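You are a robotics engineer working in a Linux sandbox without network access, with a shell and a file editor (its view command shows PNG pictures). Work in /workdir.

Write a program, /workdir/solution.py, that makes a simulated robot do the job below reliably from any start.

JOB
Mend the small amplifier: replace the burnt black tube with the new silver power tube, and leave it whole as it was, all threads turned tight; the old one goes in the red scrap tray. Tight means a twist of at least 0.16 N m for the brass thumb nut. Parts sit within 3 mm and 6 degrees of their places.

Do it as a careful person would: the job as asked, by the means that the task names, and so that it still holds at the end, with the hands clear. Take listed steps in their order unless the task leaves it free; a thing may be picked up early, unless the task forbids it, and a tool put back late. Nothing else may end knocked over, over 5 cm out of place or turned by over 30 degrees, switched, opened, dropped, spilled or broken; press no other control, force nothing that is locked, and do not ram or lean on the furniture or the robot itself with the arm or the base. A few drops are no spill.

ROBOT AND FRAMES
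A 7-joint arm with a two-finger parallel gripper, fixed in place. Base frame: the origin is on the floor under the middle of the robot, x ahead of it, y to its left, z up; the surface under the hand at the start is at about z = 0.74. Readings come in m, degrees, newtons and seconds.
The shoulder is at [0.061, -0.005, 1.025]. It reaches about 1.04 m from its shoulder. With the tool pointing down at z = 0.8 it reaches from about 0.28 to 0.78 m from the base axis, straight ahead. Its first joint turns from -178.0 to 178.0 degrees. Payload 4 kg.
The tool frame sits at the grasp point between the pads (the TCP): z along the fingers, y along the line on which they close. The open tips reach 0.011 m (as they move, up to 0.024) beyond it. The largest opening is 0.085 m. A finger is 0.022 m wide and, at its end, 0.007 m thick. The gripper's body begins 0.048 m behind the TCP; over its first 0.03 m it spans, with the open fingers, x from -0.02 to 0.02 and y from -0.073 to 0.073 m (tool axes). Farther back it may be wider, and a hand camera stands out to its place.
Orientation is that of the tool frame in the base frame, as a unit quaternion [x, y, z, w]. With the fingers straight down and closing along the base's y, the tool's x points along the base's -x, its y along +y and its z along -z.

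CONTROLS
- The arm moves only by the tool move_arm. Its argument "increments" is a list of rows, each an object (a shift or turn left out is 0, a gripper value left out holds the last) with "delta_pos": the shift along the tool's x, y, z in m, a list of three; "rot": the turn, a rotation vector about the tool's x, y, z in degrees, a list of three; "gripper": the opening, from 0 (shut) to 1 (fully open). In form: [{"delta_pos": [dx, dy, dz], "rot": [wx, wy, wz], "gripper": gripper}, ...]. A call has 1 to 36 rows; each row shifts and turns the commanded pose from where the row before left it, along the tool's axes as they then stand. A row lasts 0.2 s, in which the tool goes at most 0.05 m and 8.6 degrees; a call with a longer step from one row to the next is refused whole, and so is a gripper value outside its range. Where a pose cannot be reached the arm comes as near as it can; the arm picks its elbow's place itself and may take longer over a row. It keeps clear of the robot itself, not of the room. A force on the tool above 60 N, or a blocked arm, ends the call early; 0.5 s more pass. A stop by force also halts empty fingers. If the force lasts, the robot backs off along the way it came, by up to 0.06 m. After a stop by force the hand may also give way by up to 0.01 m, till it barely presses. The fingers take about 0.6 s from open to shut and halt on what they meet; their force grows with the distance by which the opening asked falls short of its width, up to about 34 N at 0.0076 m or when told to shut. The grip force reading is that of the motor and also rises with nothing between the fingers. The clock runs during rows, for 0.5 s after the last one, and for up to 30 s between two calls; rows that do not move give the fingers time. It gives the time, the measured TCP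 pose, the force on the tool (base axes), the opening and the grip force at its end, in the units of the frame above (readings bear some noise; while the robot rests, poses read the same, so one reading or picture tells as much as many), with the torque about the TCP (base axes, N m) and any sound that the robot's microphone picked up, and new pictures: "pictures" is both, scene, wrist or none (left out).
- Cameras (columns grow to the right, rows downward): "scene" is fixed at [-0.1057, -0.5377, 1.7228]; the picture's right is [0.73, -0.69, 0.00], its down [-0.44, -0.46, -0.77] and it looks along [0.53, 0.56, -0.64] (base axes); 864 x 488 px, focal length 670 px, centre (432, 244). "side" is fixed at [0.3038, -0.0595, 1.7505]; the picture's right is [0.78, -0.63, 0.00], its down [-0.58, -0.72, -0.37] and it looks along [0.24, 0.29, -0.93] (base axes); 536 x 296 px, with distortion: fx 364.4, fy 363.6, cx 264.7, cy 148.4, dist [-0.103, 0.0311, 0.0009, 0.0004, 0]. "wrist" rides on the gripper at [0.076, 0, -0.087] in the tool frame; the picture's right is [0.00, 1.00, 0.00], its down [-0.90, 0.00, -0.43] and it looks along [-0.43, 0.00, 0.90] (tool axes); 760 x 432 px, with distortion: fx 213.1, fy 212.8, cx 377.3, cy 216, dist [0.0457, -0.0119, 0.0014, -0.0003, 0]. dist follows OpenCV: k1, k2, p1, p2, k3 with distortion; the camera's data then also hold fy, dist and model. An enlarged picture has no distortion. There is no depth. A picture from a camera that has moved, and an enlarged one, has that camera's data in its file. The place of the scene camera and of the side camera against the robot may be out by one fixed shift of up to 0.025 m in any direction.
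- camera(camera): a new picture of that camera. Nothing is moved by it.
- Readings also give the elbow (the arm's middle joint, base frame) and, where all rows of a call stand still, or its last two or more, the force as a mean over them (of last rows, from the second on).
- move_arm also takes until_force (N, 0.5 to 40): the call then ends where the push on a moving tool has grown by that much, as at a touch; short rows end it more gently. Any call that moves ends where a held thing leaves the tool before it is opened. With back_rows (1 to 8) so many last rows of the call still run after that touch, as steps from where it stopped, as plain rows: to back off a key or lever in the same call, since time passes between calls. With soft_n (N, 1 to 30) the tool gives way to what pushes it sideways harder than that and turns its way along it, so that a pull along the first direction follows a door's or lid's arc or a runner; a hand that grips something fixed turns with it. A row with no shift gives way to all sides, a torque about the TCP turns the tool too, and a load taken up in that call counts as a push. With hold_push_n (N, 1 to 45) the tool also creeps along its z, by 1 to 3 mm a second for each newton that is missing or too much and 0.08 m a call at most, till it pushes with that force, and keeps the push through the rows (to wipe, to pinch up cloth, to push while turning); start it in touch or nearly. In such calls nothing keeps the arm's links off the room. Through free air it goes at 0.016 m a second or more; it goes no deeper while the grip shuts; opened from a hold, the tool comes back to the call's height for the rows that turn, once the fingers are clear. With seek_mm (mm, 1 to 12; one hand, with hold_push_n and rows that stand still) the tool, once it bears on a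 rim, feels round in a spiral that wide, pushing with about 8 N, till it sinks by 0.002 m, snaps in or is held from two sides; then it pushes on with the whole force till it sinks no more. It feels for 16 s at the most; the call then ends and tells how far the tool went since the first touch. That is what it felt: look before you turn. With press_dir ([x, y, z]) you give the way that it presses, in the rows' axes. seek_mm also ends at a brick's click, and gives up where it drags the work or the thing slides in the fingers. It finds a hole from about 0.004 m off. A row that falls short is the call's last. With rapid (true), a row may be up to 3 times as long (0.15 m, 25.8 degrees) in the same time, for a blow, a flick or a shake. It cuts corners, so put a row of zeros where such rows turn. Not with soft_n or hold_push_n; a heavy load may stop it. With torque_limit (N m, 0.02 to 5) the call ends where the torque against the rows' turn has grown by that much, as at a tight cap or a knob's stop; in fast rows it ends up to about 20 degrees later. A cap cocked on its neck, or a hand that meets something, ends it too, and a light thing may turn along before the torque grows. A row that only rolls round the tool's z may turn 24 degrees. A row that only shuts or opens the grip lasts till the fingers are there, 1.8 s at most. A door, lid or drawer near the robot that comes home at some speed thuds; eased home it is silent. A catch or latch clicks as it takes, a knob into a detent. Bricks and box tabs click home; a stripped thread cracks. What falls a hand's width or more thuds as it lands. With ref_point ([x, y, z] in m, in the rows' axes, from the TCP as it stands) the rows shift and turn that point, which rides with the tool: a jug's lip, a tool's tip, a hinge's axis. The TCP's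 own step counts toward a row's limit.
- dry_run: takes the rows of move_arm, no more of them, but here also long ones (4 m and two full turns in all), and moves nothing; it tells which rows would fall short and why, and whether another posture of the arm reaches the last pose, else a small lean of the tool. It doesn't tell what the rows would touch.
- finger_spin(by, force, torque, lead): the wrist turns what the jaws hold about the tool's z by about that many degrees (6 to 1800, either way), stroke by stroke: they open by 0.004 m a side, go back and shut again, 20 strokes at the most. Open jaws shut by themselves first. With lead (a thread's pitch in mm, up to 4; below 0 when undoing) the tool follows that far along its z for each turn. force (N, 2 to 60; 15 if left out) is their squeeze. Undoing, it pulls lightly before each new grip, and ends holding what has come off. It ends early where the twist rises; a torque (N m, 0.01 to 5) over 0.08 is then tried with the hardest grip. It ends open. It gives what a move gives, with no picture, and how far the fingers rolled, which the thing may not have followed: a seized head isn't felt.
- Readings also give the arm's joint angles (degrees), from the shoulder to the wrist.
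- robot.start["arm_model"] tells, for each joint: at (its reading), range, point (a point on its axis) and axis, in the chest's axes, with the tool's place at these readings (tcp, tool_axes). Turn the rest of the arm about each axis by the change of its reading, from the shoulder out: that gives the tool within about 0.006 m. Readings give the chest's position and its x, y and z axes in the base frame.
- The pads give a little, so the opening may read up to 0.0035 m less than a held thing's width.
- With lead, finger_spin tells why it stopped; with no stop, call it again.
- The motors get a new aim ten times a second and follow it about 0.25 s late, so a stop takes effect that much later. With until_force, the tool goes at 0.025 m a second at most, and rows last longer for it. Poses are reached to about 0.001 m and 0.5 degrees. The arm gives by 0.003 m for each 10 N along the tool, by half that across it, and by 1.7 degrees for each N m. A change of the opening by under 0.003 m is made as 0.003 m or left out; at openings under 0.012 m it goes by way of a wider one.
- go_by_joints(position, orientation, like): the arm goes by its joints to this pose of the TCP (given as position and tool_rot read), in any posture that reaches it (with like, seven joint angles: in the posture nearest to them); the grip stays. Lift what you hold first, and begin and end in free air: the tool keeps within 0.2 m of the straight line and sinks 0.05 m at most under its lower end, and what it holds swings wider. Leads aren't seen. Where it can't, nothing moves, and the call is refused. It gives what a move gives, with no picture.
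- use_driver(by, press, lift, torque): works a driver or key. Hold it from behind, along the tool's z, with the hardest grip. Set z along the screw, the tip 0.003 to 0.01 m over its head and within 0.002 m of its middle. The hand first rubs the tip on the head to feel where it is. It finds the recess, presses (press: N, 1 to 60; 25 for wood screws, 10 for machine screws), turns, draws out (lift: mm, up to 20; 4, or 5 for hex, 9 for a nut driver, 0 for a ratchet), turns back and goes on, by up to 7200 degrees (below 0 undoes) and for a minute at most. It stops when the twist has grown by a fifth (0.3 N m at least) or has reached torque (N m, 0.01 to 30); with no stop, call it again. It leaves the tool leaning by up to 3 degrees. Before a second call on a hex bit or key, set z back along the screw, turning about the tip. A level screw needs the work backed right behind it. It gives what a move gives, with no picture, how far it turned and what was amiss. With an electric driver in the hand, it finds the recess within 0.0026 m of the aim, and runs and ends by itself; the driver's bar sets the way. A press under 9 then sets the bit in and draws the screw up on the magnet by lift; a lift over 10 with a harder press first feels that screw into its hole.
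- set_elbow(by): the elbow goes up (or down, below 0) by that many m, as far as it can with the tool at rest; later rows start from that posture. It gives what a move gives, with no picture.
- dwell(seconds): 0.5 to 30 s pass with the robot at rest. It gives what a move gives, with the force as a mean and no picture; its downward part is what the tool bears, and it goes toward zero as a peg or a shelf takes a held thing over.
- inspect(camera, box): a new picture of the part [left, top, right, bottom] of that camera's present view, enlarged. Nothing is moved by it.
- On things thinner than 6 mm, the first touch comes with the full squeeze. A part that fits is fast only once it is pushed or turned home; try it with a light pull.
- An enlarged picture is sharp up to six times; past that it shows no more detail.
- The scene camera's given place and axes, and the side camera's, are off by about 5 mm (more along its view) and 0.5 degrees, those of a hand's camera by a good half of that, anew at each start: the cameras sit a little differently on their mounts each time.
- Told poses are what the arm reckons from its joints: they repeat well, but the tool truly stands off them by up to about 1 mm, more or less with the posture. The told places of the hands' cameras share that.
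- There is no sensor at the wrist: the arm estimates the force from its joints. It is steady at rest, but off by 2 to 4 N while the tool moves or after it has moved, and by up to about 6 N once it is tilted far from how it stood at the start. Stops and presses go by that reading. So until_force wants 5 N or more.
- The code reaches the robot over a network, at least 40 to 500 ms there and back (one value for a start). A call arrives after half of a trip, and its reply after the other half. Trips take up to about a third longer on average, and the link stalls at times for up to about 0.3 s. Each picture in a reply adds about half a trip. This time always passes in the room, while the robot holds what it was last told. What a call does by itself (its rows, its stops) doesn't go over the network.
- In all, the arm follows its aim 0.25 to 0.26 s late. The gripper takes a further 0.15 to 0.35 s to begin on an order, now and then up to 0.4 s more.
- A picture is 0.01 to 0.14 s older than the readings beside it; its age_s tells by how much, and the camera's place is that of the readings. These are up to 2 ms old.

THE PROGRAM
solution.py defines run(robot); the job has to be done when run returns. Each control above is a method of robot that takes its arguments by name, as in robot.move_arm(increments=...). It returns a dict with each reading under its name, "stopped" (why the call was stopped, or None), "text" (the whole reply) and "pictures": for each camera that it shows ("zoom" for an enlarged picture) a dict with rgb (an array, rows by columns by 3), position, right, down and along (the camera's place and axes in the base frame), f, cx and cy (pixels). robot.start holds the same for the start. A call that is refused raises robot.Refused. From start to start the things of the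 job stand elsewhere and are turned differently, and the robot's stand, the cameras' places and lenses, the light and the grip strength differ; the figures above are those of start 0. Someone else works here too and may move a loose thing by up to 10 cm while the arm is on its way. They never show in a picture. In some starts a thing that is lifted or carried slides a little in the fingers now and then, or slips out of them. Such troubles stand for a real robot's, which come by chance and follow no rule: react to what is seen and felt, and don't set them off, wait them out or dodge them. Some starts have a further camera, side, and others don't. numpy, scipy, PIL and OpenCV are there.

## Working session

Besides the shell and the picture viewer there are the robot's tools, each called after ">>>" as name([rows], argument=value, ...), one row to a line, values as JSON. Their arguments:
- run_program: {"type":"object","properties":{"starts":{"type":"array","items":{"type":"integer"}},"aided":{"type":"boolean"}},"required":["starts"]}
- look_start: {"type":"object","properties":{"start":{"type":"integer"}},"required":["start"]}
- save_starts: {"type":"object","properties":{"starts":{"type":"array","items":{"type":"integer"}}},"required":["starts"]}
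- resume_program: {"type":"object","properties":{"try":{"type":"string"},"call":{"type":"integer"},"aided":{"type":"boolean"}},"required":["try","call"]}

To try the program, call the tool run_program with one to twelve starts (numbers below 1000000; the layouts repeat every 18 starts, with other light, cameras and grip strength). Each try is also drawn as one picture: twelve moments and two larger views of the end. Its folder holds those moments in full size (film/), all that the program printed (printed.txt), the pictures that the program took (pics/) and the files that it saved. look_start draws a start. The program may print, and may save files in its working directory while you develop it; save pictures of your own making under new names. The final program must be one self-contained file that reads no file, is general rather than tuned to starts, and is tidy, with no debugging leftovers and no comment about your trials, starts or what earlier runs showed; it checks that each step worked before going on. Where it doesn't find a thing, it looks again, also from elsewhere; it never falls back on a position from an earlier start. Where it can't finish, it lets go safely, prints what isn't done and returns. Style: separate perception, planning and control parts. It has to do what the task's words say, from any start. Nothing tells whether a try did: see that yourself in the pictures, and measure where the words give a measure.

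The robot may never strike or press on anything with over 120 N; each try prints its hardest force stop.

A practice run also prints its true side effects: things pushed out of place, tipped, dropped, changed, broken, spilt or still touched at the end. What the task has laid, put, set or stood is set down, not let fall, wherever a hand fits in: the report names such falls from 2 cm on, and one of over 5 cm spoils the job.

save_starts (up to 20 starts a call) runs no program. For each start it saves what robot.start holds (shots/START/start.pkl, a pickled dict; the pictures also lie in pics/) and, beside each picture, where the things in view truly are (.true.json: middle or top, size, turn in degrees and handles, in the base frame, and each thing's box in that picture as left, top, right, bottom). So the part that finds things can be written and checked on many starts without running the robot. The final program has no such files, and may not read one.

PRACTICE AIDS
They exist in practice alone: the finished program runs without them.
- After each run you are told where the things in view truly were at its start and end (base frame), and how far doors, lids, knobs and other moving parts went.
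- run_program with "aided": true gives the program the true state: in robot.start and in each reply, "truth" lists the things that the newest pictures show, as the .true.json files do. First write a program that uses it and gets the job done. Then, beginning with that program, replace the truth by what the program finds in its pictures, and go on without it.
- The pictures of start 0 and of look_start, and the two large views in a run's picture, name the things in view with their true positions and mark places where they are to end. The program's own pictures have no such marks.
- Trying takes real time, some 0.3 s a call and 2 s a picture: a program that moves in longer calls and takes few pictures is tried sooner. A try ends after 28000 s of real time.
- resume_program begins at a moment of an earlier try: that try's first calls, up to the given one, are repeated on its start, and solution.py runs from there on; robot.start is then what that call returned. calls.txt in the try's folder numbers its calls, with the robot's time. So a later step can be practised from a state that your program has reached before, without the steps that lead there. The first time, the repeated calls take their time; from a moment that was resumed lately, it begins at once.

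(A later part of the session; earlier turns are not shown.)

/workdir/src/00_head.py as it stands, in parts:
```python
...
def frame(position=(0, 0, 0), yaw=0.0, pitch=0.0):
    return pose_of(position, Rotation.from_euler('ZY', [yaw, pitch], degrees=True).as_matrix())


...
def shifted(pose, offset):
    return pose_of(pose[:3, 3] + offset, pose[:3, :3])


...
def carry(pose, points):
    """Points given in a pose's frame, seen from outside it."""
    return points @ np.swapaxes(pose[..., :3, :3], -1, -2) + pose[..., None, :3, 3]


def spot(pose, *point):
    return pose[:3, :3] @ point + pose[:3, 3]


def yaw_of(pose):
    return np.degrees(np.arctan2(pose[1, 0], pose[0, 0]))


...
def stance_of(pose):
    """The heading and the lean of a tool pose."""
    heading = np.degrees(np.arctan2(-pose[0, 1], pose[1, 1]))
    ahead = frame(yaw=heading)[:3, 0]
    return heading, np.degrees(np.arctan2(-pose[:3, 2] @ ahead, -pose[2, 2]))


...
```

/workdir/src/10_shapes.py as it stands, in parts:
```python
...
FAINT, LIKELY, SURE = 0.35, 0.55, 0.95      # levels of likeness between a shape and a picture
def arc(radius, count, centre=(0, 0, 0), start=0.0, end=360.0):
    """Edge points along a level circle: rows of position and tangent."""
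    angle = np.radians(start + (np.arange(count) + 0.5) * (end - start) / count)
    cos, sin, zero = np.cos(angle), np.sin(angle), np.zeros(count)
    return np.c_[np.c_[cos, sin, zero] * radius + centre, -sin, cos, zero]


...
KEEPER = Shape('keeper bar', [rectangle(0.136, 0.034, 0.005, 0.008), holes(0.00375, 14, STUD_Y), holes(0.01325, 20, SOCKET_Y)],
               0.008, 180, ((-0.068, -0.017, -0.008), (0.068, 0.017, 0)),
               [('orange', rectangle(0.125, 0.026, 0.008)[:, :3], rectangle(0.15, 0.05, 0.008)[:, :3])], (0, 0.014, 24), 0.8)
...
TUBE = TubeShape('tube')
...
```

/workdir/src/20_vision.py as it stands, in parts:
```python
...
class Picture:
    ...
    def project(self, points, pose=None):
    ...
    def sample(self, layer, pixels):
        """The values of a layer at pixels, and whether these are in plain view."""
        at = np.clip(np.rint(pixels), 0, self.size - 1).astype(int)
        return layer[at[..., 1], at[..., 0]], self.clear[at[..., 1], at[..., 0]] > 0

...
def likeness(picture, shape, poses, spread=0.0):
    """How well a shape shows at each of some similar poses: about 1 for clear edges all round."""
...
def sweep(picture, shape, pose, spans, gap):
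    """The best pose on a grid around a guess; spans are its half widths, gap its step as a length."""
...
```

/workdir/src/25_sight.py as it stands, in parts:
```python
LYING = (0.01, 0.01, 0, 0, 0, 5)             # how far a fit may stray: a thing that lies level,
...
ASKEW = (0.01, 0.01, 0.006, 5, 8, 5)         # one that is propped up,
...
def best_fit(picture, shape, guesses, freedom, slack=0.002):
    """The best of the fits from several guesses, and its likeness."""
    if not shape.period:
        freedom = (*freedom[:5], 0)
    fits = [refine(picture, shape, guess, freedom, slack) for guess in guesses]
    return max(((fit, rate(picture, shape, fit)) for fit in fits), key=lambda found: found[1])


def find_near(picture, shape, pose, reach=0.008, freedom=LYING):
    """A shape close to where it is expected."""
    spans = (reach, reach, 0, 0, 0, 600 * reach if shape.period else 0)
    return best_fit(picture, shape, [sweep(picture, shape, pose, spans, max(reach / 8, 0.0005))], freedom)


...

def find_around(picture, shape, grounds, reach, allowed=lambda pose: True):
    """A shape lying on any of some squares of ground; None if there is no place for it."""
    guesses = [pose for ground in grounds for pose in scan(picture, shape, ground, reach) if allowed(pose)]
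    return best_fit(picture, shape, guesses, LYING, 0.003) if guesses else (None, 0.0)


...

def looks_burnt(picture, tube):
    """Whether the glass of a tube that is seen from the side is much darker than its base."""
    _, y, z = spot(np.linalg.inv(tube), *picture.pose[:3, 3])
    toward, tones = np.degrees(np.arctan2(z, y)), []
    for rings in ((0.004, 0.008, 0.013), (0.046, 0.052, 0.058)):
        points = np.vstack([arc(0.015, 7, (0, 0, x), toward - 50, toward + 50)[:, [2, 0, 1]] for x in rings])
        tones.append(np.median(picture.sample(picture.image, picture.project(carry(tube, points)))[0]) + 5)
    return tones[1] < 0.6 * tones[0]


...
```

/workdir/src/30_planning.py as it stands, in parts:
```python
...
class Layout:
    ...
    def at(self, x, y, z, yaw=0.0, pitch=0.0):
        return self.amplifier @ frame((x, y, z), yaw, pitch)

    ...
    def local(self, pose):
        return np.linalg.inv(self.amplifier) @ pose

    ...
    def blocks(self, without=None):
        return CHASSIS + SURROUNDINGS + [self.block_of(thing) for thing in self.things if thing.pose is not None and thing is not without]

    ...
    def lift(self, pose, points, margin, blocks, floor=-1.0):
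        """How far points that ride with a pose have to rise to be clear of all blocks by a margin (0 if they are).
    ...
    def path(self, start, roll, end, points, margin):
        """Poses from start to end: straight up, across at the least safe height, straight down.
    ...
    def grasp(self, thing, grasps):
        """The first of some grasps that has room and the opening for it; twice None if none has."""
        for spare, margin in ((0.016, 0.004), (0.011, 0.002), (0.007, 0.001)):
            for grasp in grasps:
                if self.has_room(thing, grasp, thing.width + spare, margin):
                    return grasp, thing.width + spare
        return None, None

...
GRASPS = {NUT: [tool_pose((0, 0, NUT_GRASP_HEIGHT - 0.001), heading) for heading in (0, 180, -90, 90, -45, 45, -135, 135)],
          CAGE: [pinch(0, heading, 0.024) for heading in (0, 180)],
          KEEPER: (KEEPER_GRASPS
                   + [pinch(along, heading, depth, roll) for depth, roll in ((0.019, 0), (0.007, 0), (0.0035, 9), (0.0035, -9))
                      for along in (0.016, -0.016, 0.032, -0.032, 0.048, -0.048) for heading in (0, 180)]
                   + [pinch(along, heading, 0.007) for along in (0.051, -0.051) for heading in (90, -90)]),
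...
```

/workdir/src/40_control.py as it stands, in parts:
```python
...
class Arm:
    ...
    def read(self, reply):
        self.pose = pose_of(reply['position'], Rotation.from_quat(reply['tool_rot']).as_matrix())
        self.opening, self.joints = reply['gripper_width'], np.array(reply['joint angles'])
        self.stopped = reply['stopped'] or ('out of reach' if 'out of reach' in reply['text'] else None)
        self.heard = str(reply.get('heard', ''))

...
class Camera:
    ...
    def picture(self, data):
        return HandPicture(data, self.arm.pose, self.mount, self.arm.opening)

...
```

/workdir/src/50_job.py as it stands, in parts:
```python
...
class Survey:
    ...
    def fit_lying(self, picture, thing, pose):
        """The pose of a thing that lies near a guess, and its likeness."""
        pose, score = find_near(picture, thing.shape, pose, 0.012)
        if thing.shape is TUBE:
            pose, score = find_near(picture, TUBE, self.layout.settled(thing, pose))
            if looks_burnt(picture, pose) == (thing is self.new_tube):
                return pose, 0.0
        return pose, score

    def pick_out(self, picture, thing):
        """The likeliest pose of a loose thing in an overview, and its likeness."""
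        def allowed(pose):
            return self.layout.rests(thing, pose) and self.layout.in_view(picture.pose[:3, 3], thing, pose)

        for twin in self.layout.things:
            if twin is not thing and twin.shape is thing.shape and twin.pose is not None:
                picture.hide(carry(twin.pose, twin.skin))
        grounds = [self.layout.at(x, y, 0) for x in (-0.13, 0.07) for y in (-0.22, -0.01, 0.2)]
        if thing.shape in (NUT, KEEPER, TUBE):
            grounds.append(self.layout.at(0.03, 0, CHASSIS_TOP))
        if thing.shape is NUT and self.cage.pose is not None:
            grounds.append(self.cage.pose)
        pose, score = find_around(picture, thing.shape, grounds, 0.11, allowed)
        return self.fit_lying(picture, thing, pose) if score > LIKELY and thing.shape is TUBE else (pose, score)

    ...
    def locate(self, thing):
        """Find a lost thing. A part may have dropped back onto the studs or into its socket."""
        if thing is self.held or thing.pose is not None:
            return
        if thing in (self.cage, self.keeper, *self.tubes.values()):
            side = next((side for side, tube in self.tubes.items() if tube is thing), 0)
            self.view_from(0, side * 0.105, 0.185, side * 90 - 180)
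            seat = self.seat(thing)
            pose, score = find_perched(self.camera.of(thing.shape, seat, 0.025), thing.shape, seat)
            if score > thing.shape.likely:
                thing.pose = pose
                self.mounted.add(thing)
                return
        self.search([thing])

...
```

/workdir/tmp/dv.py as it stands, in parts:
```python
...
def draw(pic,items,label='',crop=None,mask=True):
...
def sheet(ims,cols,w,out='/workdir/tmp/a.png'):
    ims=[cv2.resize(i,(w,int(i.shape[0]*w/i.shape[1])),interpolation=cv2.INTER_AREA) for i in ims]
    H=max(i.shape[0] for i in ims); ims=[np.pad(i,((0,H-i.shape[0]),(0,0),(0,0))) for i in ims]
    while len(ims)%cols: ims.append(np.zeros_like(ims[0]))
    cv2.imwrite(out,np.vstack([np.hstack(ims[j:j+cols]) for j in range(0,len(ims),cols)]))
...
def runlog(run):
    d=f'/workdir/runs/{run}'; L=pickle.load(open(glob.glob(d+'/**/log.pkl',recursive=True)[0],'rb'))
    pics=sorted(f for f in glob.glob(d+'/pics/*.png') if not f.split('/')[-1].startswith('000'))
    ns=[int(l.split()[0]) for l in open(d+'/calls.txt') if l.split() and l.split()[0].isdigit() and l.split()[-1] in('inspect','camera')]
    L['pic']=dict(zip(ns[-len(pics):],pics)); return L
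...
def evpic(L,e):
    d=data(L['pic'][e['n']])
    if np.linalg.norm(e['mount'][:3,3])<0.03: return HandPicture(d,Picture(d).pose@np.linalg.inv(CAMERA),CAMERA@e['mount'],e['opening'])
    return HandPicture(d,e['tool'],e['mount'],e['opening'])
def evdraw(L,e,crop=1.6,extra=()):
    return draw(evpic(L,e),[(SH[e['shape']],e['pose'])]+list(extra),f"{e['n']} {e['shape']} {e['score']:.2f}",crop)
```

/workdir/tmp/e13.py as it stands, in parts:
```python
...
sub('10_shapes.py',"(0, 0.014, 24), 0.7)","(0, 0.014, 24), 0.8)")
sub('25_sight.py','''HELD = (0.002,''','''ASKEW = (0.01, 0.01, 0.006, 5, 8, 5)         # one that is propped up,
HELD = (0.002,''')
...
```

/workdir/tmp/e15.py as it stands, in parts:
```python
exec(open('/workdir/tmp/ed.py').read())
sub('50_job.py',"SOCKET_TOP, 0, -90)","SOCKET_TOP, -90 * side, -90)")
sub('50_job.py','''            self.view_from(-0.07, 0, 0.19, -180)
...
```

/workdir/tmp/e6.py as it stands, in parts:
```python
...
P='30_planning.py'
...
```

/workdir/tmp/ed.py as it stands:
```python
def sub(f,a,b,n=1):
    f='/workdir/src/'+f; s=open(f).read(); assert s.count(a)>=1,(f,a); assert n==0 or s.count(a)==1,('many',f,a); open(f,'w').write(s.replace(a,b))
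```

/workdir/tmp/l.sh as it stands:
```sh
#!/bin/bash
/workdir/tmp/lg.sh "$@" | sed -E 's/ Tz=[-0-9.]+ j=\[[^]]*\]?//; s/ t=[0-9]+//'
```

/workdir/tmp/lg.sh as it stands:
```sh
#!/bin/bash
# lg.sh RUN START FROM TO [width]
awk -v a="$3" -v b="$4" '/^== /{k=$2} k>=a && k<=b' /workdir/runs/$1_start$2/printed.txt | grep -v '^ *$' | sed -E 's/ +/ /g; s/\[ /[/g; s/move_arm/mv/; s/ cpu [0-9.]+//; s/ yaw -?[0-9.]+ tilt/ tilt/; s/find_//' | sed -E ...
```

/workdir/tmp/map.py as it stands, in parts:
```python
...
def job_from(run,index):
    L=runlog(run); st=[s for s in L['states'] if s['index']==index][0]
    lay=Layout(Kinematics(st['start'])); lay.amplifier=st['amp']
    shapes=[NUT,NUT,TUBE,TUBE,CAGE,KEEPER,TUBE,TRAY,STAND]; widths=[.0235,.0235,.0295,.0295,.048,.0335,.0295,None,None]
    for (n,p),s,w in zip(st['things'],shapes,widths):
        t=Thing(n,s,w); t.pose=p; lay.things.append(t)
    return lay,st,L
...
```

```bash
cd /workdir; bash tmp/l.sh 022 57 9 10 170 | head -70; ls runs/022_start57
```

```text
== 9 put the black tube in the scrap tray (after call 235)
 [236] mv 23 p=[0.5 -39.9 184.1] h=90.2 l=-54.8 w=40.5 F=[0.6 1.3 -2. ] 
 [237] mv 1 p=[-0.2 -38.7 178.8] h=89.8 l=-55.1 w=40.5 F=[0.7 2. -1.1] 
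 [238] mv 1 p=[-0.3 -39. 175.9] h=89.8 l=-55.1 w=40.5 F=[0.2 1.5 -0.8] 
 [239] mv 14 {9} p=[-0.2 -39. 109.9] h=89.8 l=-55.1 w=40.5 F=[0.1 1.8 -0.8] 
 [240] mv 1 p=[0.2 -39. 109.5] h=90.3 l=-55.0 w=40.5 F=[0.5 1.9 -1.3] 
 [241] mv 1 p=[-0. -39.1 109.4] h=90.3 l=-55.1 w=29.2 F=[0.2 1.6 -1.5] 
 [242] mv 6 {35} p=[0.2 -38.7 133.4] h=90.3 l=-55.0 w=29.2 F=[0.7 1.5 -3.4] HEARD pop
 [243] mv 3 p=[0.5 -39.1 188.7] h=90.3 l=-55.0 w=29.2 F=[0.1 2. -2.1] 
 [244] mv 1 p=[0.7 -39.1 188.6] h=90.3 l=-55.1 w=37.6 F=[0.3 1.8 -1.3] HEARD thud
 [245] dwell 0 p=[0.7 -39.1 188.6] h=90.3 l=-55.1 w=37.6 F=[0.3 1.7 -1.3] 
 [246] mv 1 p=[0.7 -39.1 188.6] h=90.3 l=-55.1 w=37.6 F=[0.3 1.7 -1.3] 
 [247] mv 1 p=[0.6 -39.2 218.3] h=90.3 l=-55.0 w=37.6 F=[0.4 1.4 -2.9] 
 [248] mv 1 p=[0.7 -39.2 218.6] h=90.3 l=-55.0 w=0.0 F=[0.3 1.3 -2.5] 
 !!DROP 9 0.0769241372525242
put the black tube in the scrap tray: dropped
 [249] dwell 0 p=[0.7 -39.2 218.5] h=90.3 l=-55.0 w=0.0 F=[0.2 1.3 -2.4] 
 [250] mv 22 p=[28.9 -209.4 120.1] h=179.8 l=-0.1 w=85.2 F=[1.3 0. 1.2] 
 <251> covered 0.0
 [252] mv 16 p=[0.4 -104.2 184.4] h=89.9 l=0.2 w=85.2 F=[0.9 -0.5 -1.3] 
 <253> near tube s=0.14 [2.3 -26. 66.7] yaw 0.0 el 87.9 moved [2.7 -2.3 0. -0. 0. -2.1] TRUE d=[2.9 -51.8 1.4] tilt 0
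 <253> perched tube s=0.31 [2.2 -23.7 75. ] yaw 80.0 el 80.9 moved [11. -2.2 -2.3 -0.1 9. -1.6] TRUE d=[2.6 -45. 9.3] tilt 0
 [254] mv 16 p=[-39.5 -10.5 310.7] h=-179.8 l=-0.1 w=85.2 F=[0.8 -0.7 0.3] 
 !!MOVED burnt black tube [-175.5 -3.9 15.8] was [array([-0.1, -25.8, 94.8])]
 <255> around tube s=0.99 [-202.4 8.8 16. ] yaw -20.6 el 0.0 TRUE d=[0.8 2.3 0.2] tilt 90
 <255> near tube s=1.00 [-202.4 8.8 16. ] yaw -20.5 el 0.0 moved [0. -0. 0. 0. 0. 0.] TRUE d=[0.8 2.3 0.2] tilt 90
 <255> near tube s=1.00 [-203.1 8.8 14.7] yaw -20.5 el 0.0 moved [-0.7 -0.3 0. 0. 0. 0. ] TRUE d=[0.1 2.3 -1.1] tilt 90
 [256] mv 14 p=[-80.8 -169.8 239.6] h=-180.0 l=-0.2 w=85.2 F=[0.9 -0.8 0.6] 
 <257> around tube s=1.04 [-202.3 7.7 16. ] yaw -20.1 el 0.0 TRUE d=[0.9 1.5 0.2] tilt 90
 <257> near tube s=1.05 [-202.3 7.7 16. ] yaw -20.0 el 0.0 moved [0. -0. 0. 0. 0. 0.] TRUE d=[1. 1.5 0.2] tilt 90
 <257> near tube s=1.05 [-202.8 8.3 14.7] yaw -20.0 el 0.0 moved [-0.6 0.4 0. 0. 0. 0. ] TRUE d=[0.5 2. -1.1] tilt 90
 [258] mv 17 p=[-171.5 -2.9 66.4] h=159.9 l=-0.0 w=45.2 F=[0.9 -0.2 0.4] 
 <259> near tube s=1.03 [-203.2 6.5 14.7] yaw -20.1 el 0.0 moved [0.2 -1.8 0. 0. 0. -0. ] TRUE d=[0.1 0.2 -1.1] tilt 90
 <259> near tube s=1.04 [-203.2 6.5 14.7] yaw -20.1 el 0.0 moved [0. -0. 0. 0. 0. 0.] TRUE d=[0.1 0.2 -1.1] tilt 90
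 [260] mv 17 p=[-1. -104.9 185.8] h=90.0 l=0.1 w=85.2 F=[0.6 -0.3 1. ] 
 <261> near tube s=0.15 [2.3 -26. 65.8] yaw 0.0 el 88.4 moved [1.8 -2.3 -0. -0. -0. -1.6] TRUE d=[2.7 -51.8 0.4] tilt 0
 <261> perched tube s=0.31 [2.4 -18.9 76.1] yaw 27.0 el 88.8 moved [12.1 -2.4 -7.1 0. 0.5 -1. ] TRUE d=[2.5 -44.5 10.8] tilt 0
 [262] set_elbow 0 {'by': 0.3} p=[-0.6 -104.7 186.4] h=90.1 l=0.2 w=85.2 F=[0.1 -0.3 0.2] 
 [263] mv 16 p=[-40.7 -10.2 310.4] h=-180.0 l=0.2 w=85.2 F=[0.3 0.5 -0.7] 
 <264> around tube s=1.02 [-202.7 8.6 16. ] yaw -20.6 el 0.0 TRUE d=[0.5 2.1 0.2] tilt 90
 <264> near tube s=1.02 [-202.7 8.6 16. ] yaw -20.6 el 0.0 moved [0. 0. 0. 0. 0. -0.] TRUE d=[0.5 2.1 0.2] tilt 90
 <264> near tube s=1.01 [-203.1 8.5 14.7] yaw -20.6 el 0.0 moved [-0.4 -0.3 0. 0. 0. -0. ] TRUE d=[0. 2. -1.1] tilt 90
 [265] mv 14 p=[-80.1 -170.1 239.6] h=179.9 l=-0.3 w=85.2 F=[0.9 -0.3 0.1] 
 <266> around tube s=1.03 [-201.8 7. 16. ] yaw -19.9 el 0.0 TRUE d=[1.5 0.8 0.2] tilt 90
 <266> near tube s=1.03 [-201.8 7. 16. ] yaw -19.9 el 0.0 moved [0. -0. 0. 0. 0. 0.] TRUE d=[1.5 0.8 0.2] tilt 90
 <266> near tube s=1.03 [-202. 7.4 14.7] yaw -20.0 el 0.0 moved [-0.4 0.3 0. 0. 0. -0. ] TRUE d=[1.2 1.2 -1.1] tilt 90
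 [267] mv 17 p=[-170.9 -2.9 66.7] h=160.2 l=-0.3 w=45.2 F=[1.5 -0.2 0.7] 
 <268> near tube s=1.08 [-203.2 6.4 14.7] yaw -19.9 el 0.0 moved [-0.8 -1.4 0. 0. 0. 0. ] TRUE d=[0.1 0.2 -1.1] tilt 90
 <268> near tube s=1.09 [-203.2 6.4 14.7] yaw -19.9 el 0.0 moved [0. -0. 0. 0. 0. 0.] TRUE d=[0.1 0.2 -1.1] tilt 90
 [269] mv 17 p=[-1.8 -105.8 186.5] h=89.8 l=0.1 w=85.2 F=[0.1 0. 1.1] 
 <270> near tube s=0.16 [2.7 -26. 65.4] yaw 0.0 el 89.8 moved [1.4 -2.7 -0. 0. 0. -0.2] TRUE d=[2.4 -51.8 0.1] tilt 0
 <270> perched tube s=0.28 [2.8 -22.6 72.9] yaw 90.4 el 80.6 moved [8.9 -2.8 -3.4 0.2 9.4 0. ] TRUE d=[2.3 -43.6 7.2] tilt 0
 [271] mv 16 p=[-40. -9. 309.7] h=-179.7 l=0.3 w=85.2 F=[0.9 -0.4 0.6] 
 <272> around tube s=1.02 [-202.3 8.5 16. ] yaw -20.4 el 0.0 TRUE d=[0.9 2.1 0.2] tilt 90
 <272> near tube s=1.02 [-202.4 8.6 16. ] yaw -20.5 el 0.0 moved [-0. 0. 0. 0. 0. -0.1] TRUE d=[0.8 2.1 0.2] tilt 90
 <272> near tube s=1.03 [-202.8 8.5 14.7] yaw -20.5 el 0.0 moved [-0.4 -0.2 0. 0. 0. -0. ] TRUE d=[0.4 2. -1.1] tilt 90
 [273] mv 15 p=[-81.2 -170. 239.6] h=-180.0 l=-0.0 w=85.2 F=[0.4 1. 0.1] 
 <274> around tube s=1.06 [-201.9 7.9 16. ] yaw -20.0 el 0.0 TRUE d=[1.3 1.7 0.2] tilt 90
 <274> near tube s=1.06 [-201.9 7.9 16. ] yaw -20.0 el 0.0 moved [0. 0. 0. 0. 0. 0.] TRUE d=[1.3 1.7 0.2] tilt 90
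 <274> near tube s=1.06 [-202.4 8.4 14.7] yaw -20.0 el 0.0 moved [-0.6 0.4 0. 0. 0. 0. ] TRUE d=[0.9 2.2 -1.1] tilt 90
 [275] mv 17 p=[-171.6 -1.9 66. ] h=159.9 l=-0.4 w=45.2 F=[0.2 0. 1.8] 
 <276> near tube s=1.06 [-203.5 6.6 14.7] yaw -19.9 el 0.0 moved [-0.4 -2.2 0. 0. 0. 0. ] TRUE d=[-0.2 0.4 -1.1] tilt 90
 <276> near tube s=1.06 [-203.5 6.6 14.7] yaw -19.9 el 0.0 moved [-0. -0. 0. 0. 0. 0.] TRUE d=[-0.2 0.4 -1.1] tilt 90
 [277] mv 17 p=[-0.5 -105.7 186.2] h=89.8 l=0.2 w=85.2 F=[-0.3 -0.4 0.5] 
 <278> near tube s=0.15 [2.4 -26. 67.2] yaw 0.0 el 88.3 moved [3.2 -2.4 -0. -0. 0. -1.7] TRUE d=[2.9 -51.8 1.8] tilt 0
 <278> perched tube s=0.33 [2.4 -22. 78.7] yaw 55.3 el 87.3 moved [14.7 -2.4 -4. 0.1 2.2 -1.6] TRUE d=[2.8 -46.6 13.4] tilt 0
 [279] mv 16 p=[-41.2 -9.8 310.1] h=-179.8 l=0.6 w=85.2 F=[1.4 -0.3 0.7] 
 <280> around tube s=1.00 [-202. 8.3 16. ] yaw -20.5 el 0.0 TRUE d=[1.2 1.9 0.2] tilt 90
 <280> near tube s=1.00 [-202. 8.3 16. ] yaw -20.4 el 0.0 moved [0. -0. 0. 0. 0. 0.1] TRUE d=[1.2 1.9 0.2] tilt 90
 <280> near tube s=0.99 [-202.5 8.2 14.7] yaw -20.4 el 0.0 moved [-0.5 -0.2 0. 0. 0. 0. ] TRUE d=[0.7 1.8 -1.1] tilt 90
calls.txt
film
film.png
log.pkl
pics
printed.txt
solution.py
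```

```bash
cd /workdir; cat > tmp/t12.py <<'E'
exec(open('/workdir/tmp/dv.py').read())
L=runlog('022_start57')
ims=[]
for n in (255,257,259,268):
    e=[e for e in L['events'] if e['n']==n][-1]; p=evpic(L,e); tube=e['pose']
    _, y, z = spot(np.linalg.inv(tube), *p.pose[:3, 3])
    toward, tones = np.degrees(np.arctan2(z, y)), []
    for rings in ((0.004, 0.008, 0.013), (0.046, 0.052, 0.058)):
        points = np.vstack([arc(0.015, 7, (0, 0, x), toward - 50, toward + 50)[:, [2, 0, 1]] for x in rings])
        v=p.sample(p.image, p.project(carry(tube, points)))
        tones.append(np.median(v[0]) + 5); print(n, np.median(v[0],axis=0), v[1].mean())
    print(n,tones,looks_burnt(p,tube))
    ims.append(evdraw(L,e))
sheet(ims,4,360)
E
python3 tmp/t12.py
```

```text
255 [73. 48. 37.] 1.0
255 [36. 29. 21.] 1.0
255 [np.float32(53.0), np.float32(34.0)] False
257 [60. 40. 30.] 1.0
257 [22. 16. 11.] 1.0
257 [np.float32(45.0), np.float32(22.0)] True
259 [37. 25. 18.] 1.0
259 [35. 25. 17.] 1.0
259 [np.float32(32.0), np.float32(29.0)] False
268 [35. 24. 17.] 1.0
268 [33. 24. 15.] 1.0
268 [np.float32(30.0), np.float32(27.0)] False
```

View /workdir/tmp/a.png

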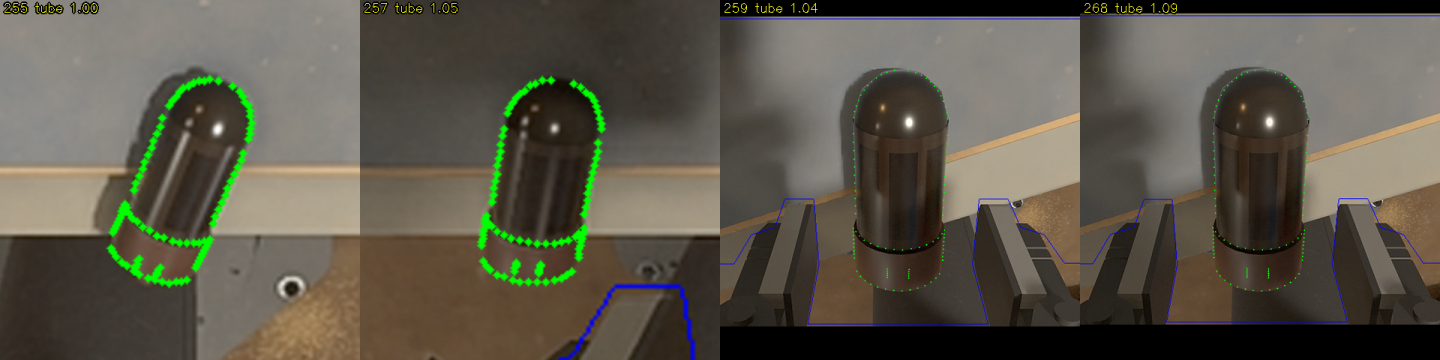

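```bash
cd /workdir; cat > tmp/t13.py <<'E'
exec(open('/workdir/tmp/dv.py').read())
import os
from multiprocessing import Pool
def one(run):
    out=[]
    try: L=runlog(run)
    except Exception as ex: return out
    seen=set()
    for e in L['events'][::-1]:
        if e['shape']!='tube' or e['f']!='find_near' or e['score']<0.75 or abs(e['pose'][2,0])>0.4 or e['n'] in seen or e['n'] not in L['pic']: continue
        seen.add(e['n'])
        c=spot(e['pose'],0.03,0,0)
        T=[t for t in e['truth'] if 'centre' in t and 'tube' in t['name'] and 'cage' not in t['name'] and 'keeper' not in t['name']]
        if not T: continue
        t=min(T,key=lambda t:np.linalg.norm(t['centre']-c))
        if np.linalg.norm(t['centre']-c)>0.012: continue
        p=evpic(L,e); tube=e['pose']
        _, y, z = spot(np.linalg.inv(tube), *p.pose[:3, 3]); toward=np.degrees(np.arctan2(z, y)); tones=[]
        for rings in (((0.004,.015), (0.008,.015), (0.013,.015)), ((0.046,.015), (0.052,.015), (0.058,.015)),((0.056,.0148),(0.06,.0138),(0.064,.0119)),((0.025,.015),(0.033,.015),(0.041,.015))):
            points = np.vstack([arc(r, 7, (0, 0, x), toward - 50, toward + 50)[:, [2, 0, 1]] for x,r in rings])
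            v=p.sample(p.image, p.project(carry(tube, points)))[0]
            tones.append(np.median(v,axis=0))
        out.append((run,e['n'],'black' in t['name'],np.array(tones),np.median(p.image)))
    return out
runs=[os.path.basename(d) for d in sorted(glob.glob('/workdir/runs/01[7-9]*')+glob.glob('/workdir/runs/02*'))]
with Pool(6) as P: R=sum(P.map(one,runs),[])
pickle.dump(R,open('/workdir/tmp/tones.pkl','wb'))
for black in (0,1):
    r=[x for x in R if x[2]==black]; print('black',black,len(r))
    for k in (1,2,3):
        print(k,np.percentile([(np.median(x[3][k])+5)/(np.median(x[3][0])+5) for x in r],[0,2,10,50,90,98,100]), 'blue/base-blue', np.percentile([(x[3][k][2]+5)/(x[3][0][2]+5) for x in r],[0,2,10,50,90,98,100]))
E
python3 tmp/t13.py; nproc
```

```text
black 0 156
1 [ 1.1   1.15  1.36  3.09  7.17  8.92 11.38] blue/base-blue [ 1.19  1.23  1.58  3.59  9.42 11.76 14.42]
2 [ 1.19  1.26  1.58  3.53  8.71 11.1  14.81] blue/base-blue [ 1.25  1.39  1.78  4.04 11.05 14.05 18.83]
3 [ 0.85  0.95  1.36  2.84  5.54  8.2  10.31] blue/base-blue [ 0.82  0.98  1.48  3.26  7.16 10.2  13.08]
black 1 71
1 [0.43 0.45 0.47 0.62 1.06 1.11 1.11] blue/base-blue [0.4  0.43 0.46 0.62 1.   1.07 1.1 ]
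2 [0.41 0.42 0.44 0.65 1.07 1.09 1.15] blue/base-blue [0.37 0.37 0.39 0.62 1.   1.07 1.1 ]
3 [0.43 0.44 0.46 0.58 0.84 0.88 0.89] blue/base-blue [0.44 0.45 0.49 0.6  0.83 0.9  0.91]
2
```

```bash
cd /workdir; cat > tmp/e1.py <<'E'
exec(open('/workdir/tmp/ed.py').read())
sub('25_sight.py','''def looks_burnt(picture, tube):
    """Whether the glass of a tube that is seen from the side is much darker than its base."""''','''def glass_tone(picture, tube):
    """How many times brighter than its base the glass of a lying tube looks."""''')
sub('25_sight.py','return tones[1] < 0.6 * tones[0]','return tones[1] / tones[0]')
sub('50_job.py','''            if looks_burnt(picture, pose) == (thing is self.new_tube):
                return pose, 0.0
''','''            tone = glass_tone(picture, pose)
            is_the_other = tone < 0.9 if thing is self.new_tube else tone > 1.35
            score *= not is_the_other
''')
sub('50_job.py','''            if score > thing.shape.likely:
                thing.pose = pose
                self.mounted.add(thing)''','''            if score > 0.5:
                thing.pose = pose
                self.mounted.add(thing)''')
E
python3 tmp/e1.py; for s in 51 55; do bash tmp/l.sh 022 $s 8 9 190 | grep -v "mv \|dwell" | head -14; done
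cat > tmp/t14.py <<'E'
exec(open('/workdir/tmp/dv.py').read())
ims=[]
for s in (51,55):
    L=runlog(f'022_start{s}')
    ev=[e for e in L['events'] if e['shape']=='keeper bar' and e['step']==8]
    i=[k for k,e in enumerate(ev) if e['f']=='find_around'][0]
    for e in ev[i:i+4]:
        ims.append(evdraw(L,e,1.8)); print(s,e['n'],[t for t in e['truth'] if 'keeper' in t['name']])
sheet(ims,4,380)
E
python3 tmp/t14.py | cut -c1-330
```

```text
== 8 take off the keeper bar (after call 166)
 <168> near keeper bar s=1.18 [-0.2 -0.1 136. ] yaw -90.0 el 0.0 moved [0.1 -0.2 0. 0. 0. 0. ] TRUE d=[-0.2 -0.1 -0.7] tilt 0
 <175> in_fingers keeper bar s=1.27 [-0.6 -0.1 165.8] yaw -90.0 el -0.0 moved [0. -0.1 0. -0. 0. 0.1] TRUE d=[0.4 0.8 0.1] tilt 1
 !!DROP 8 0.06802097694047694
take off the keeper bar: dropped
 <184> near keeper bar s=0.16 [4.1 0.5 136. ] yaw -87.9 el 0.0 moved [-0.5 4.1 0. 0. 0. 2.1] TRUE d=[88. -53.6 97.3] tilt 152
 <184> perched keeper bar s=0.16 [4.1 0.5 136. ] yaw -87.9 el 0.0 moved [-0.5 4.1 0. 0. 0. 2.1] TRUE d=[88. -53.6 97.3] tilt 152
 <186> around keeper bar s=0.97 [-91.2 60. 8. ] yaw 39.1 el 0.0 TRUE d=[-7.3 5.8 -30.7] tilt 152
 <188> near keeper bar s=0.59 [-82.2 56.7 8. ] yaw -147.8 el 0.0 moved [-4.9 8.2 0. 0. 0. -6.9] TRUE d=[1.7 2.5 -30.7] tilt 152
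 <190> near keeper bar s=0.18 [4.2 0.2 136. ] yaw -88.9 el 0.0 moved [-0.2 4.2 0. 0. 0. 1.1] TRUE d=[88.1 -54. 97.3] tilt 152
 <190> perched keeper bar s=0.18 [4.2 0.2 136. ] yaw -88.9 el 0.0 moved [-0.2 4.2 0. 0. 0. 1.1] TRUE d=[88.1 -54. 97.3] tilt 152
 <192> around keeper bar s=0.96 [-91.3 61.1 8. ] yaw 41.4 el 0.0 TRUE d=[-7.4 6.9 -30.7] tilt 152
 <194> near keeper bar s=0.51 [-81.2 56.9 8. ] yaw -148.1 el 0.0 moved [-4.7 9.8 0. 0. 0. -9.5] TRUE d=[2.7 2.7 -30.7] tilt 152
 <196> near keeper bar s=0.16 [4. -0.4 136. ] yaw -89.2 el 0.0 moved [0.4 4. 0. 0. 0. 0.8] TRUE d=[87.8 -54.6 97.3] tilt 152
== 8 take off the keeper bar (after call 166)
 <168> near keeper bar s=1.17 [-0.9 0.2 136. ] yaw -90.1 el 0.0 moved [-0.2 -0.9 0. 0. 0. -0.1] TRUE d=[-1.4 0.7 -2. ] tilt 0
 <175> in_fingers keeper bar s=1.33 [-1.1 -0.6 165.2] yaw -90.0 el 0.0 moved [0.8 -0.1 0. 0. -0. 0.1] TRUE d=[-0.8 0.7 -1.8] tilt 1
 !!DROP 8 0.07366003469134343
take off the keeper bar: dropped
 <184> near keeper bar s=0.20 [4.5 2.2 136. ] yaw -89.2 el 0.0 moved [-2.2 4.5 0. 0. 0. 0.8] TRUE d=[87.8 -64.8 97. ] tilt 151
 <184> perched keeper bar s=0.20 [4.5 2.2 136. ] yaw -89.2 el 0.0 moved [-2.2 4.5 0. 0. 0. 0.8] TRUE d=[87.8 -64.8 97. ] tilt 151
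 <186> around keeper bar s=1.08 [-87.6 76.8 8. ] yaw 46.7 el 0.0 TRUE d=[-4.2 9.8 -31. ] tilt 151
 <188> near keeper bar s=0.57 [-86.5 70.4 8. ] yaw -138.7 el 0.0 moved [3.9 5.2 0. 0. 0. -5.5] TRUE d=[-3.1 3.4 -31. ] tilt 151
 <190> near keeper bar s=0.21 [4.6 0.2 136. ] yaw -90.1 el 0.0 moved [-0.2 4.6 0. 0. 0. -0.1] TRUE d=[88. -66.7 97. ] tilt 151
 <190> perched keeper bar s=0.21 [4.6 0.2 136. ] yaw -90.1 el 0.0 moved [-0.2 4.6 0. 0. 0. -0.1] TRUE d=[88. -66.7 97. ] tilt 151
 <192> around keeper bar s=1.07 [-87. 77.1 8. ] yaw 46.6 el 0.0 TRUE d=[-3.7 10.2 -31. ] tilt 151
 <194> near keeper bar s=0.60 [-86.4 70.7 8. ] yaw -138.5 el 0.0 moved [4.2 4.9 0. 0. 0. -5.1] TRUE d=[-3.1 3.8 -31. ] tilt 151
 <196> near keeper bar s=0.22 [4.5 2.3 136. ] yaw -89.0 el 0.0 moved [-2.3 4.5 0. 0. 0. 1. ] TRUE d=[87.8 -64.7 97. ] tilt 151
51 186 [{'name': 'tube keeper bar', 'centre': [0.599, 0.079, 0.781], 'size': [0.136, 0.034, 0.008], 'yaw': -149.0, 'tilt': 152, 'foot_top_z': [0.745, 0.816]}]
51 188 [{'name': 'tube keeper bar', 'centre': [0.599, 0.079, 0.781], 'size': [0.136, 0.034, 0.008], 'yaw': -149.0, 'tilt': 152, 'foot_top_z': [0.745, 0.816]}]
51 190 [{'name': 'tube keeper bar', 'centre': [0.599, 0.079, 0.781], 'size': [0.136, 0.034, 0.008], 'yaw': -149.0, 'tilt': 152, 'foot_top_z': [0.745, 0.816]}]
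51 190 [{'name': 'tube keeper bar', 'centre': [0.599, 0.079, 0.781], 'size': [0.136, 0.034, 0.008], 'yaw': -149.0, 'tilt': 152, 'foot_top_z': [0.745, 0.816]}]
55 186 [{'name': 'tube keeper bar', 'centre': [0.464, 0.384, 0.78], 'size': [0.136, 0.034, 0.008], 'yaw': -98.0, 'tilt': 151, 'foot_top_z': [0.745, 0.816]}]
55 188 [{'name': 'tube keeper bar', 'centre': [0.464, 0.384, 0.78], 'size': [0.136, 0.034, 0.008], 'yaw': -98.0, 'tilt': 151, 'foot_top_z': [0.745, 0.816]}]
55 190 [{'name': 'tube keeper bar', 'centre': [0.464, 0.384, 0.78], 'size': [0.136, 0.034, 0.008], 'yaw': -98.0, 'tilt': 151, 'foot_top_z': [0.745, 0.816]}]
55 190 [{'name': 'tube keeper bar', 'centre': [0.464, 0.384, 0.78], 'size': [0.136, 0.034, 0.008], 'yaw': -98.0, 'tilt': 151, 'foot_top_z': [0.745, 0.816]}]
```

View /workdir/tmp/a.png

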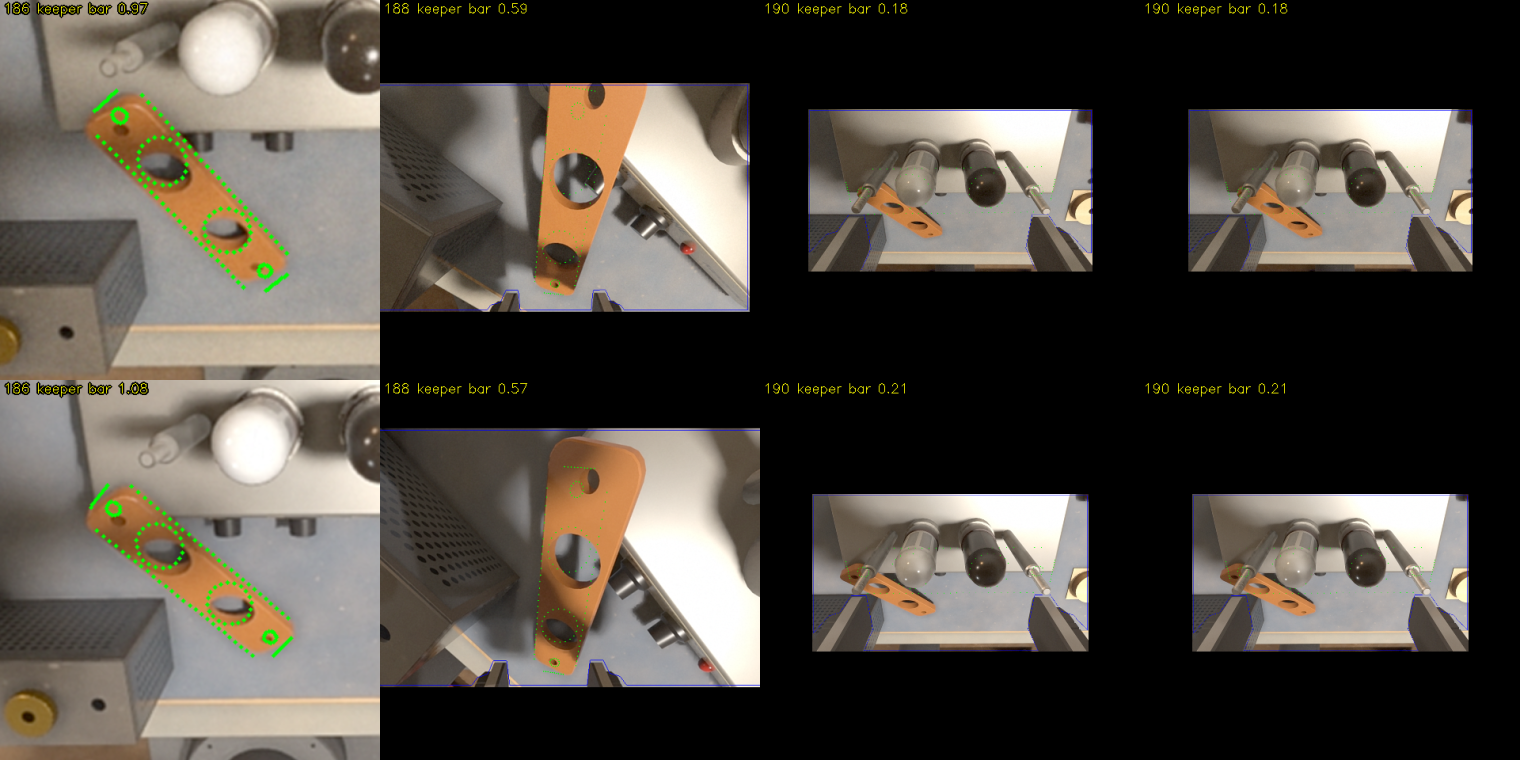

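```bash
cd /workdir; cat tmp/t11.py; cat > tmp/e2.py <<'E'
exec(open('/workdir/tmp/ed.py').read())
sub('25_sight.py','''def find_around(''','''def find_propped(picture, shape, level):
    """A long shape with one end propped up, given the level pose that looks most like it."""
    sight, guesses = picture.pose[:3, 3] - level[:3, 3], []
    for pitch in (-45, -30, -15, 15, 30, 45):
        height = shape.bounds[1][0] * abs(np.sin(np.radians(pitch)))
        guess = shifted(level, sight * height / sight[2]) @ frame(pitch=pitch)
        guesses.append(sweep(picture, shape, guess, (0.016, 0.008, 0, 0, 0, 10), 0.002))
    return best_fit(picture, shape, guesses, ASKEW, 0.004)


def find_around(''')
E
python3 tmp/e2.py
cat > tmp/t14.py <<'E'
exec(open('/workdir/tmp/dv.py').read())
ims=[]
for s in (51,55):
    L=runlog(f'022_start{s}')
    ev=[e for e in L['events'] if e['shape']=='keeper bar' and e['step']==8]
    i=[k for k,e in enumerate(ev) if e['f']=='find_around'][0]
    e=ev[i]; T=[t for t in e['truth'] if 'keeper' in t['name']][0]
    t0=time.time(); p=evpic(L,e); pose,sc=find_propped(p,KEEPER,e['pose']); 
    def rep(pose,sc): print(s,round(sc,2),(spot(pose,0,0,-.004)-T['centre'])*1000,'tilt',np.degrees(np.arccos(pose[2,2])),T['tilt'],'yaw',yaw_of(pose),T['yaw'],'roll',np.degrees(np.arcsin(pose[2,1])),time.time()-t0)
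    rep(pose,sc); ims.append(draw(p,[(KEEPER,pose)],'',1.6))
    for e in ev[i+1:i+3]:
        p=evpic(L,e); q,sc=find_near(p,KEEPER,pose,0.012,ASKEW); rep(q,sc); ims.append(draw(p,[(KEEPER,q)],'',1.3))
sheet(ims,3,420)
# level cases
for s in (49,50,52,53,54,56,57,58):
    L=runlog(f'022_start{s}')
    for e in [e for e in L['events'] if e['shape']=='keeper bar' and e['f']=='find_around'][:2]:
        p=evpic(L,e); pose,sc=find_propped(p,KEEPER,e['pose']); print(s,round(e['score'],2),round(sc,2),np.degrees(np.arccos(pose[2,2])).round(1),[t['tilt'] for t in e['truth'] if 'keeper' in t['name']])
E
python3 tmp/t14.py
```

```text
import sys; argv=sys.argv; sys.argv=sys.argv[:1]
exec(open('/workdir/tmp/map.py').read())
def loc(L,p): q=L.local(p); return f"({q[0,3]*1000:.0f},{q[1,3]*1000:.0f},{q[2,3]*1000:.0f},{yaw_of(q):.0f})"
for s in (50,51,52,53,55,57):
    lay,st,L=job_from(f'021_start{s}',8); k=lay.things[5]; k.pose=L['events'][-1]['pose']
    g,o=lay.grasp(k,GRASPS[KEEPER]); out=f'{s} {loc(lay,k.pose)} '
    if g is None: print(out,'NOGRASP'); continue
    out+=f'{g[:3,3]*1000} h {stance_of(g)[0]:.0f} o {o:.4f} lift {lay.lift(k.pose,k.skin,.004,CHASSIS):.3f}'
    p=lay.ledge_place(k,np.linalg.inv(g),1)
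    if p is None:
        for ng in KEEPER_GRASPS[2:]+[g]:
            p=lay.board_place(k,[ng,g],(0,.23),(0,90,-90,180))
            if p is not None: break
    print(out,loc(lay,p))
51 1.16 [-0.93  1.97 -8.78] tilt 19.89213326987898 152 yaw 32.66254750295673 -149.0 roll 0.37541879214258683 1.4164929389953613
51 1.33 [ 0.71 -0.04 -1.61] tilt 28.819362269229924 152 yaw 30.96304836741501 -149.0 roll -14.360048659087736 2.0265398025512695
51 0.81 [ 1.03 -0.56 -2.56] tilt 21.30887472409434 152 yaw 33.32793916050944 -149.0 roll -1.9973580840897145 2.5999629497528076
55 1.17 [ -2.27   2.57 -11.31] tilt 18.46687864001412 151 yaw 84.37528841712259 -98.0 roll -2.6622510172533094 1.3696181774139404
55 1.24 [-0.43 -0.15 -2.87] tilt 28.017744740831816 151 yaw 81.67195509795344 -98.0 roll -14.2931533002766 2.0712480545043945
55 0.9 [-0.62  1.92 -5.63] tilt 19.745651317396053 151 yaw 86.07977211837138 -98.0 roll -4.889938781496146 2.642681121826172
49 1.25 1.25 1.2 [0]
50 1.42 1.42 2.2 [180]
52 1.24 1.25 2.0 [0]
53 1.44 1.44 2.2 [180]
57 1.25 1.26 2.4 [0]
57 1.35 1.26 9.9 [0]
```

View /workdir/tmp/a.png

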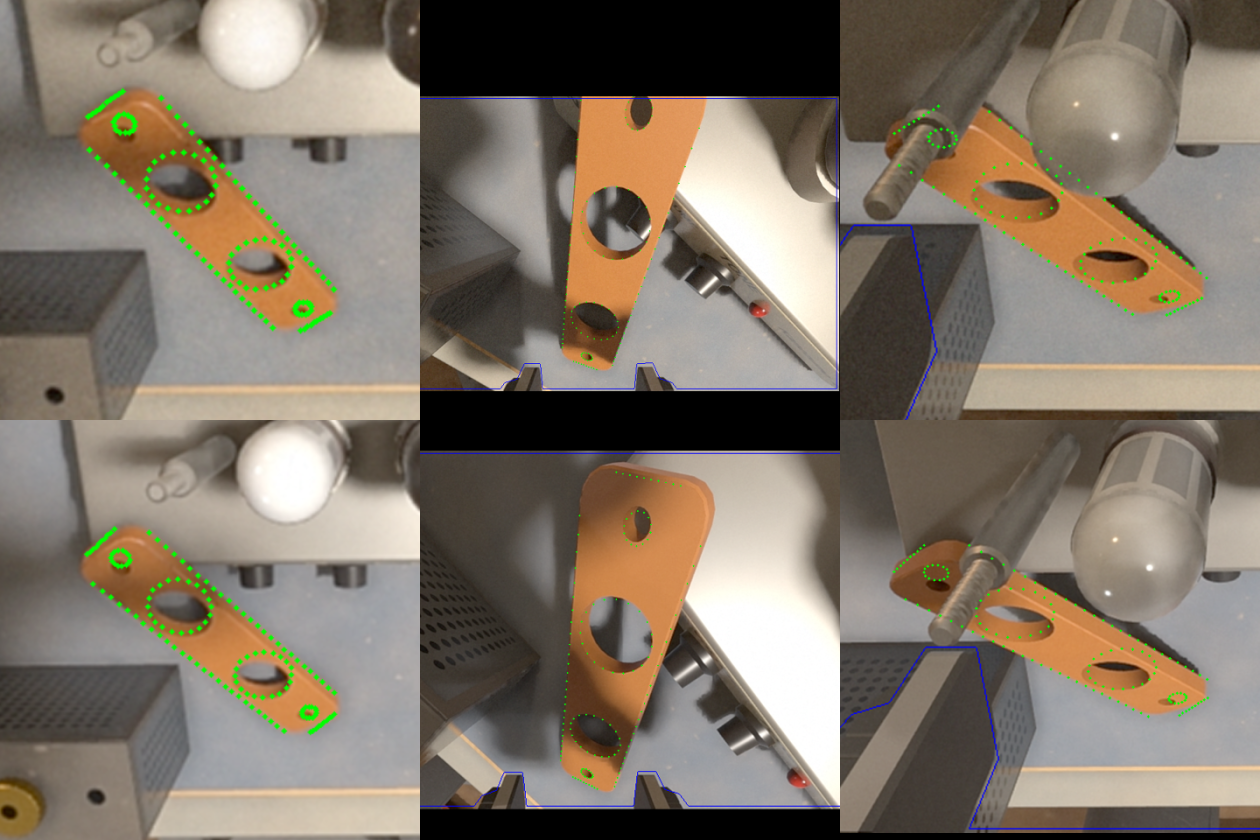

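```bash
cd /workdir; cat > tmp/e3.py <<'E'
exec(open('/workdir/tmp/ed.py').read())
sub('50_job.py','''        """The pose of a thing that lies near a guess, and its likeness."""
        pose, score = find_near(picture, thing.shape, pose, 0.012)
        if thing.shape is TUBE:''','''        """The pose of a thing that lies near a guess, and its likeness."""
        aslant = thing.shape is KEEPER and pose[2, 2] < 0.99
        pose, score = find_near(picture, thing.shape, pose, 0.012, ASKEW if aslant else LYING)
        if thing.shape is KEEPER and not aslant and thing not in self.mounted:
            propped, propped_score = find_propped(picture, KEEPER, pose)
            if propped[2, 2] < 0.99 and propped_score > score + 0.06:
                return propped, propped_score
        if thing.shape is TUBE:''')
sub('50_job.py',"if score > LIKELY and thing.shape is TUBE else","if score > LIKELY and thing.shape in (KEEPER, TUBE) else")
E
python3 tmp/e3.py
cat > tmp/t15.py <<'E'
import sys; argv=sys.argv; sys.argv=sys.argv[:1]
exec(open('/workdir/tmp/map.py').read())
def loc(L,p): q=L.local(p); return f"({q[0,3]*1000:.0f},{q[1,3]*1000:.0f},{q[2,3]*1000:.0f},{yaw_of(q):.0f})"
for s in (51,55,53):
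    lay,st,L=job_from(f'022_start{s}',8); k=lay.things[5]
    ev=[e for e in L['events'] if e['shape']=='keeper bar' and e['step']==8]
    i=[j for j,e in enumerate(ev) if e['f']=='find_around'][0]
    if s==53: poses=[ev[i]['pose']]
    else:
        pose,sc=find_propped(evpic(L,ev[i]),KEEPER,ev[i]['pose']); poses=[pose,find_near(evpic(L,ev[i+1]),KEEPER,pose,0.012,ASKEW)[0]]
    cage=lay.things[4]; keep=[(t,t.pose) for t in (cage,*lay.things[:2])]
    for with_cage in (1,0):
        for t,p in keep: t.pose=p if with_cage else None
        for k.pose in poses:
            g,o=lay.grasp(k,GRASPS[KEEPER]); print(s,with_cage,loc(lay,k.pose),None if g is None else (g[:3,3]*1000,stance_of(g),o))
rng=np.random.default_rng(0); n=a=b=0
for s in range(49,59):
    lay,st,L=job_from(f'022_start{s}',8); k=lay.things[5]; keep=[(t,t.pose) for t in (lay.things[4],*lay.things[:2])]
    m=0
    while m<8:
        for t,p in keep: t.pose=p
        pose=lay.at(rng.uniform(-.17,-.05),rng.uniform(-.03,.13),0.008,rng.uniform(0,180))
        if lay.lift(pose,k.skin,0.0,lay.blocks(without=k)): continue
        m+=1;n+=1;k.pose=pose
        if lay.grasp(k,GRASPS[KEEPER])[0] is not None: a+=1; b+=1; continue
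        for t,p in keep: t.pose=None
        ok=lay.grasp(k,GRASPS[KEEPER])[0] is not None; b+=ok
        if not ok: print('none',s,loc(lay,pose))
print(n,a,b)
E
python3 tmp/t15.py
```

```text
51 1 (-86,55,30,33) (array([-32.,   0.,  17.]), (np.float64(-0.0), np.float64(-7.016709298534876e-15)), 0.0495)
51 1 (-85,54,37,31) (array([-48.,  -0.,  17.]), (np.float64(180.0), np.float64(-7.016709298534876e-15)), 0.0495)
51 0 (-86,55,30,33) (array([-16.,   0.,   5.]), (np.float64(-0.0), np.float64(-7.016709298534876e-15)), 0.0495)
51 0 (-85,54,37,31) (array([ 0., -0., 17.]), (np.float64(180.0), np.float64(-7.016709298534876e-15)), 0.0495)
55 1 (-84,70,27,40) (array([-48.,   0.,  17.]), (np.float64(-0.0), np.float64(-7.016709298534876e-15)), 0.0495)
55 1 (-86,67,36,37) (array([-48.,  -0.,  17.]), (np.float64(180.0), np.float64(-7.016709298534876e-15)), 0.0495)
55 0 (-84,70,27,40) (array([-16.,   0.,  17.]), (np.float64(-0.0), np.float64(-7.016709298534876e-15)), 0.0495)
55 0 (-86,67,36,37) (array([-16.,  -0.,   5.]), (np.float64(180.0), np.float64(-7.016709298534876e-15)), 0.0495)
53 1 (-81,88,8,78) None
53 0 (-81,88,8,78) (array([51., -0., 17.]), (np.float64(89.99999999999999), np.float64(-7.016709298534876e-15)), 0.0405)
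none 55 (-83,12,8,89)
80 77 79
```

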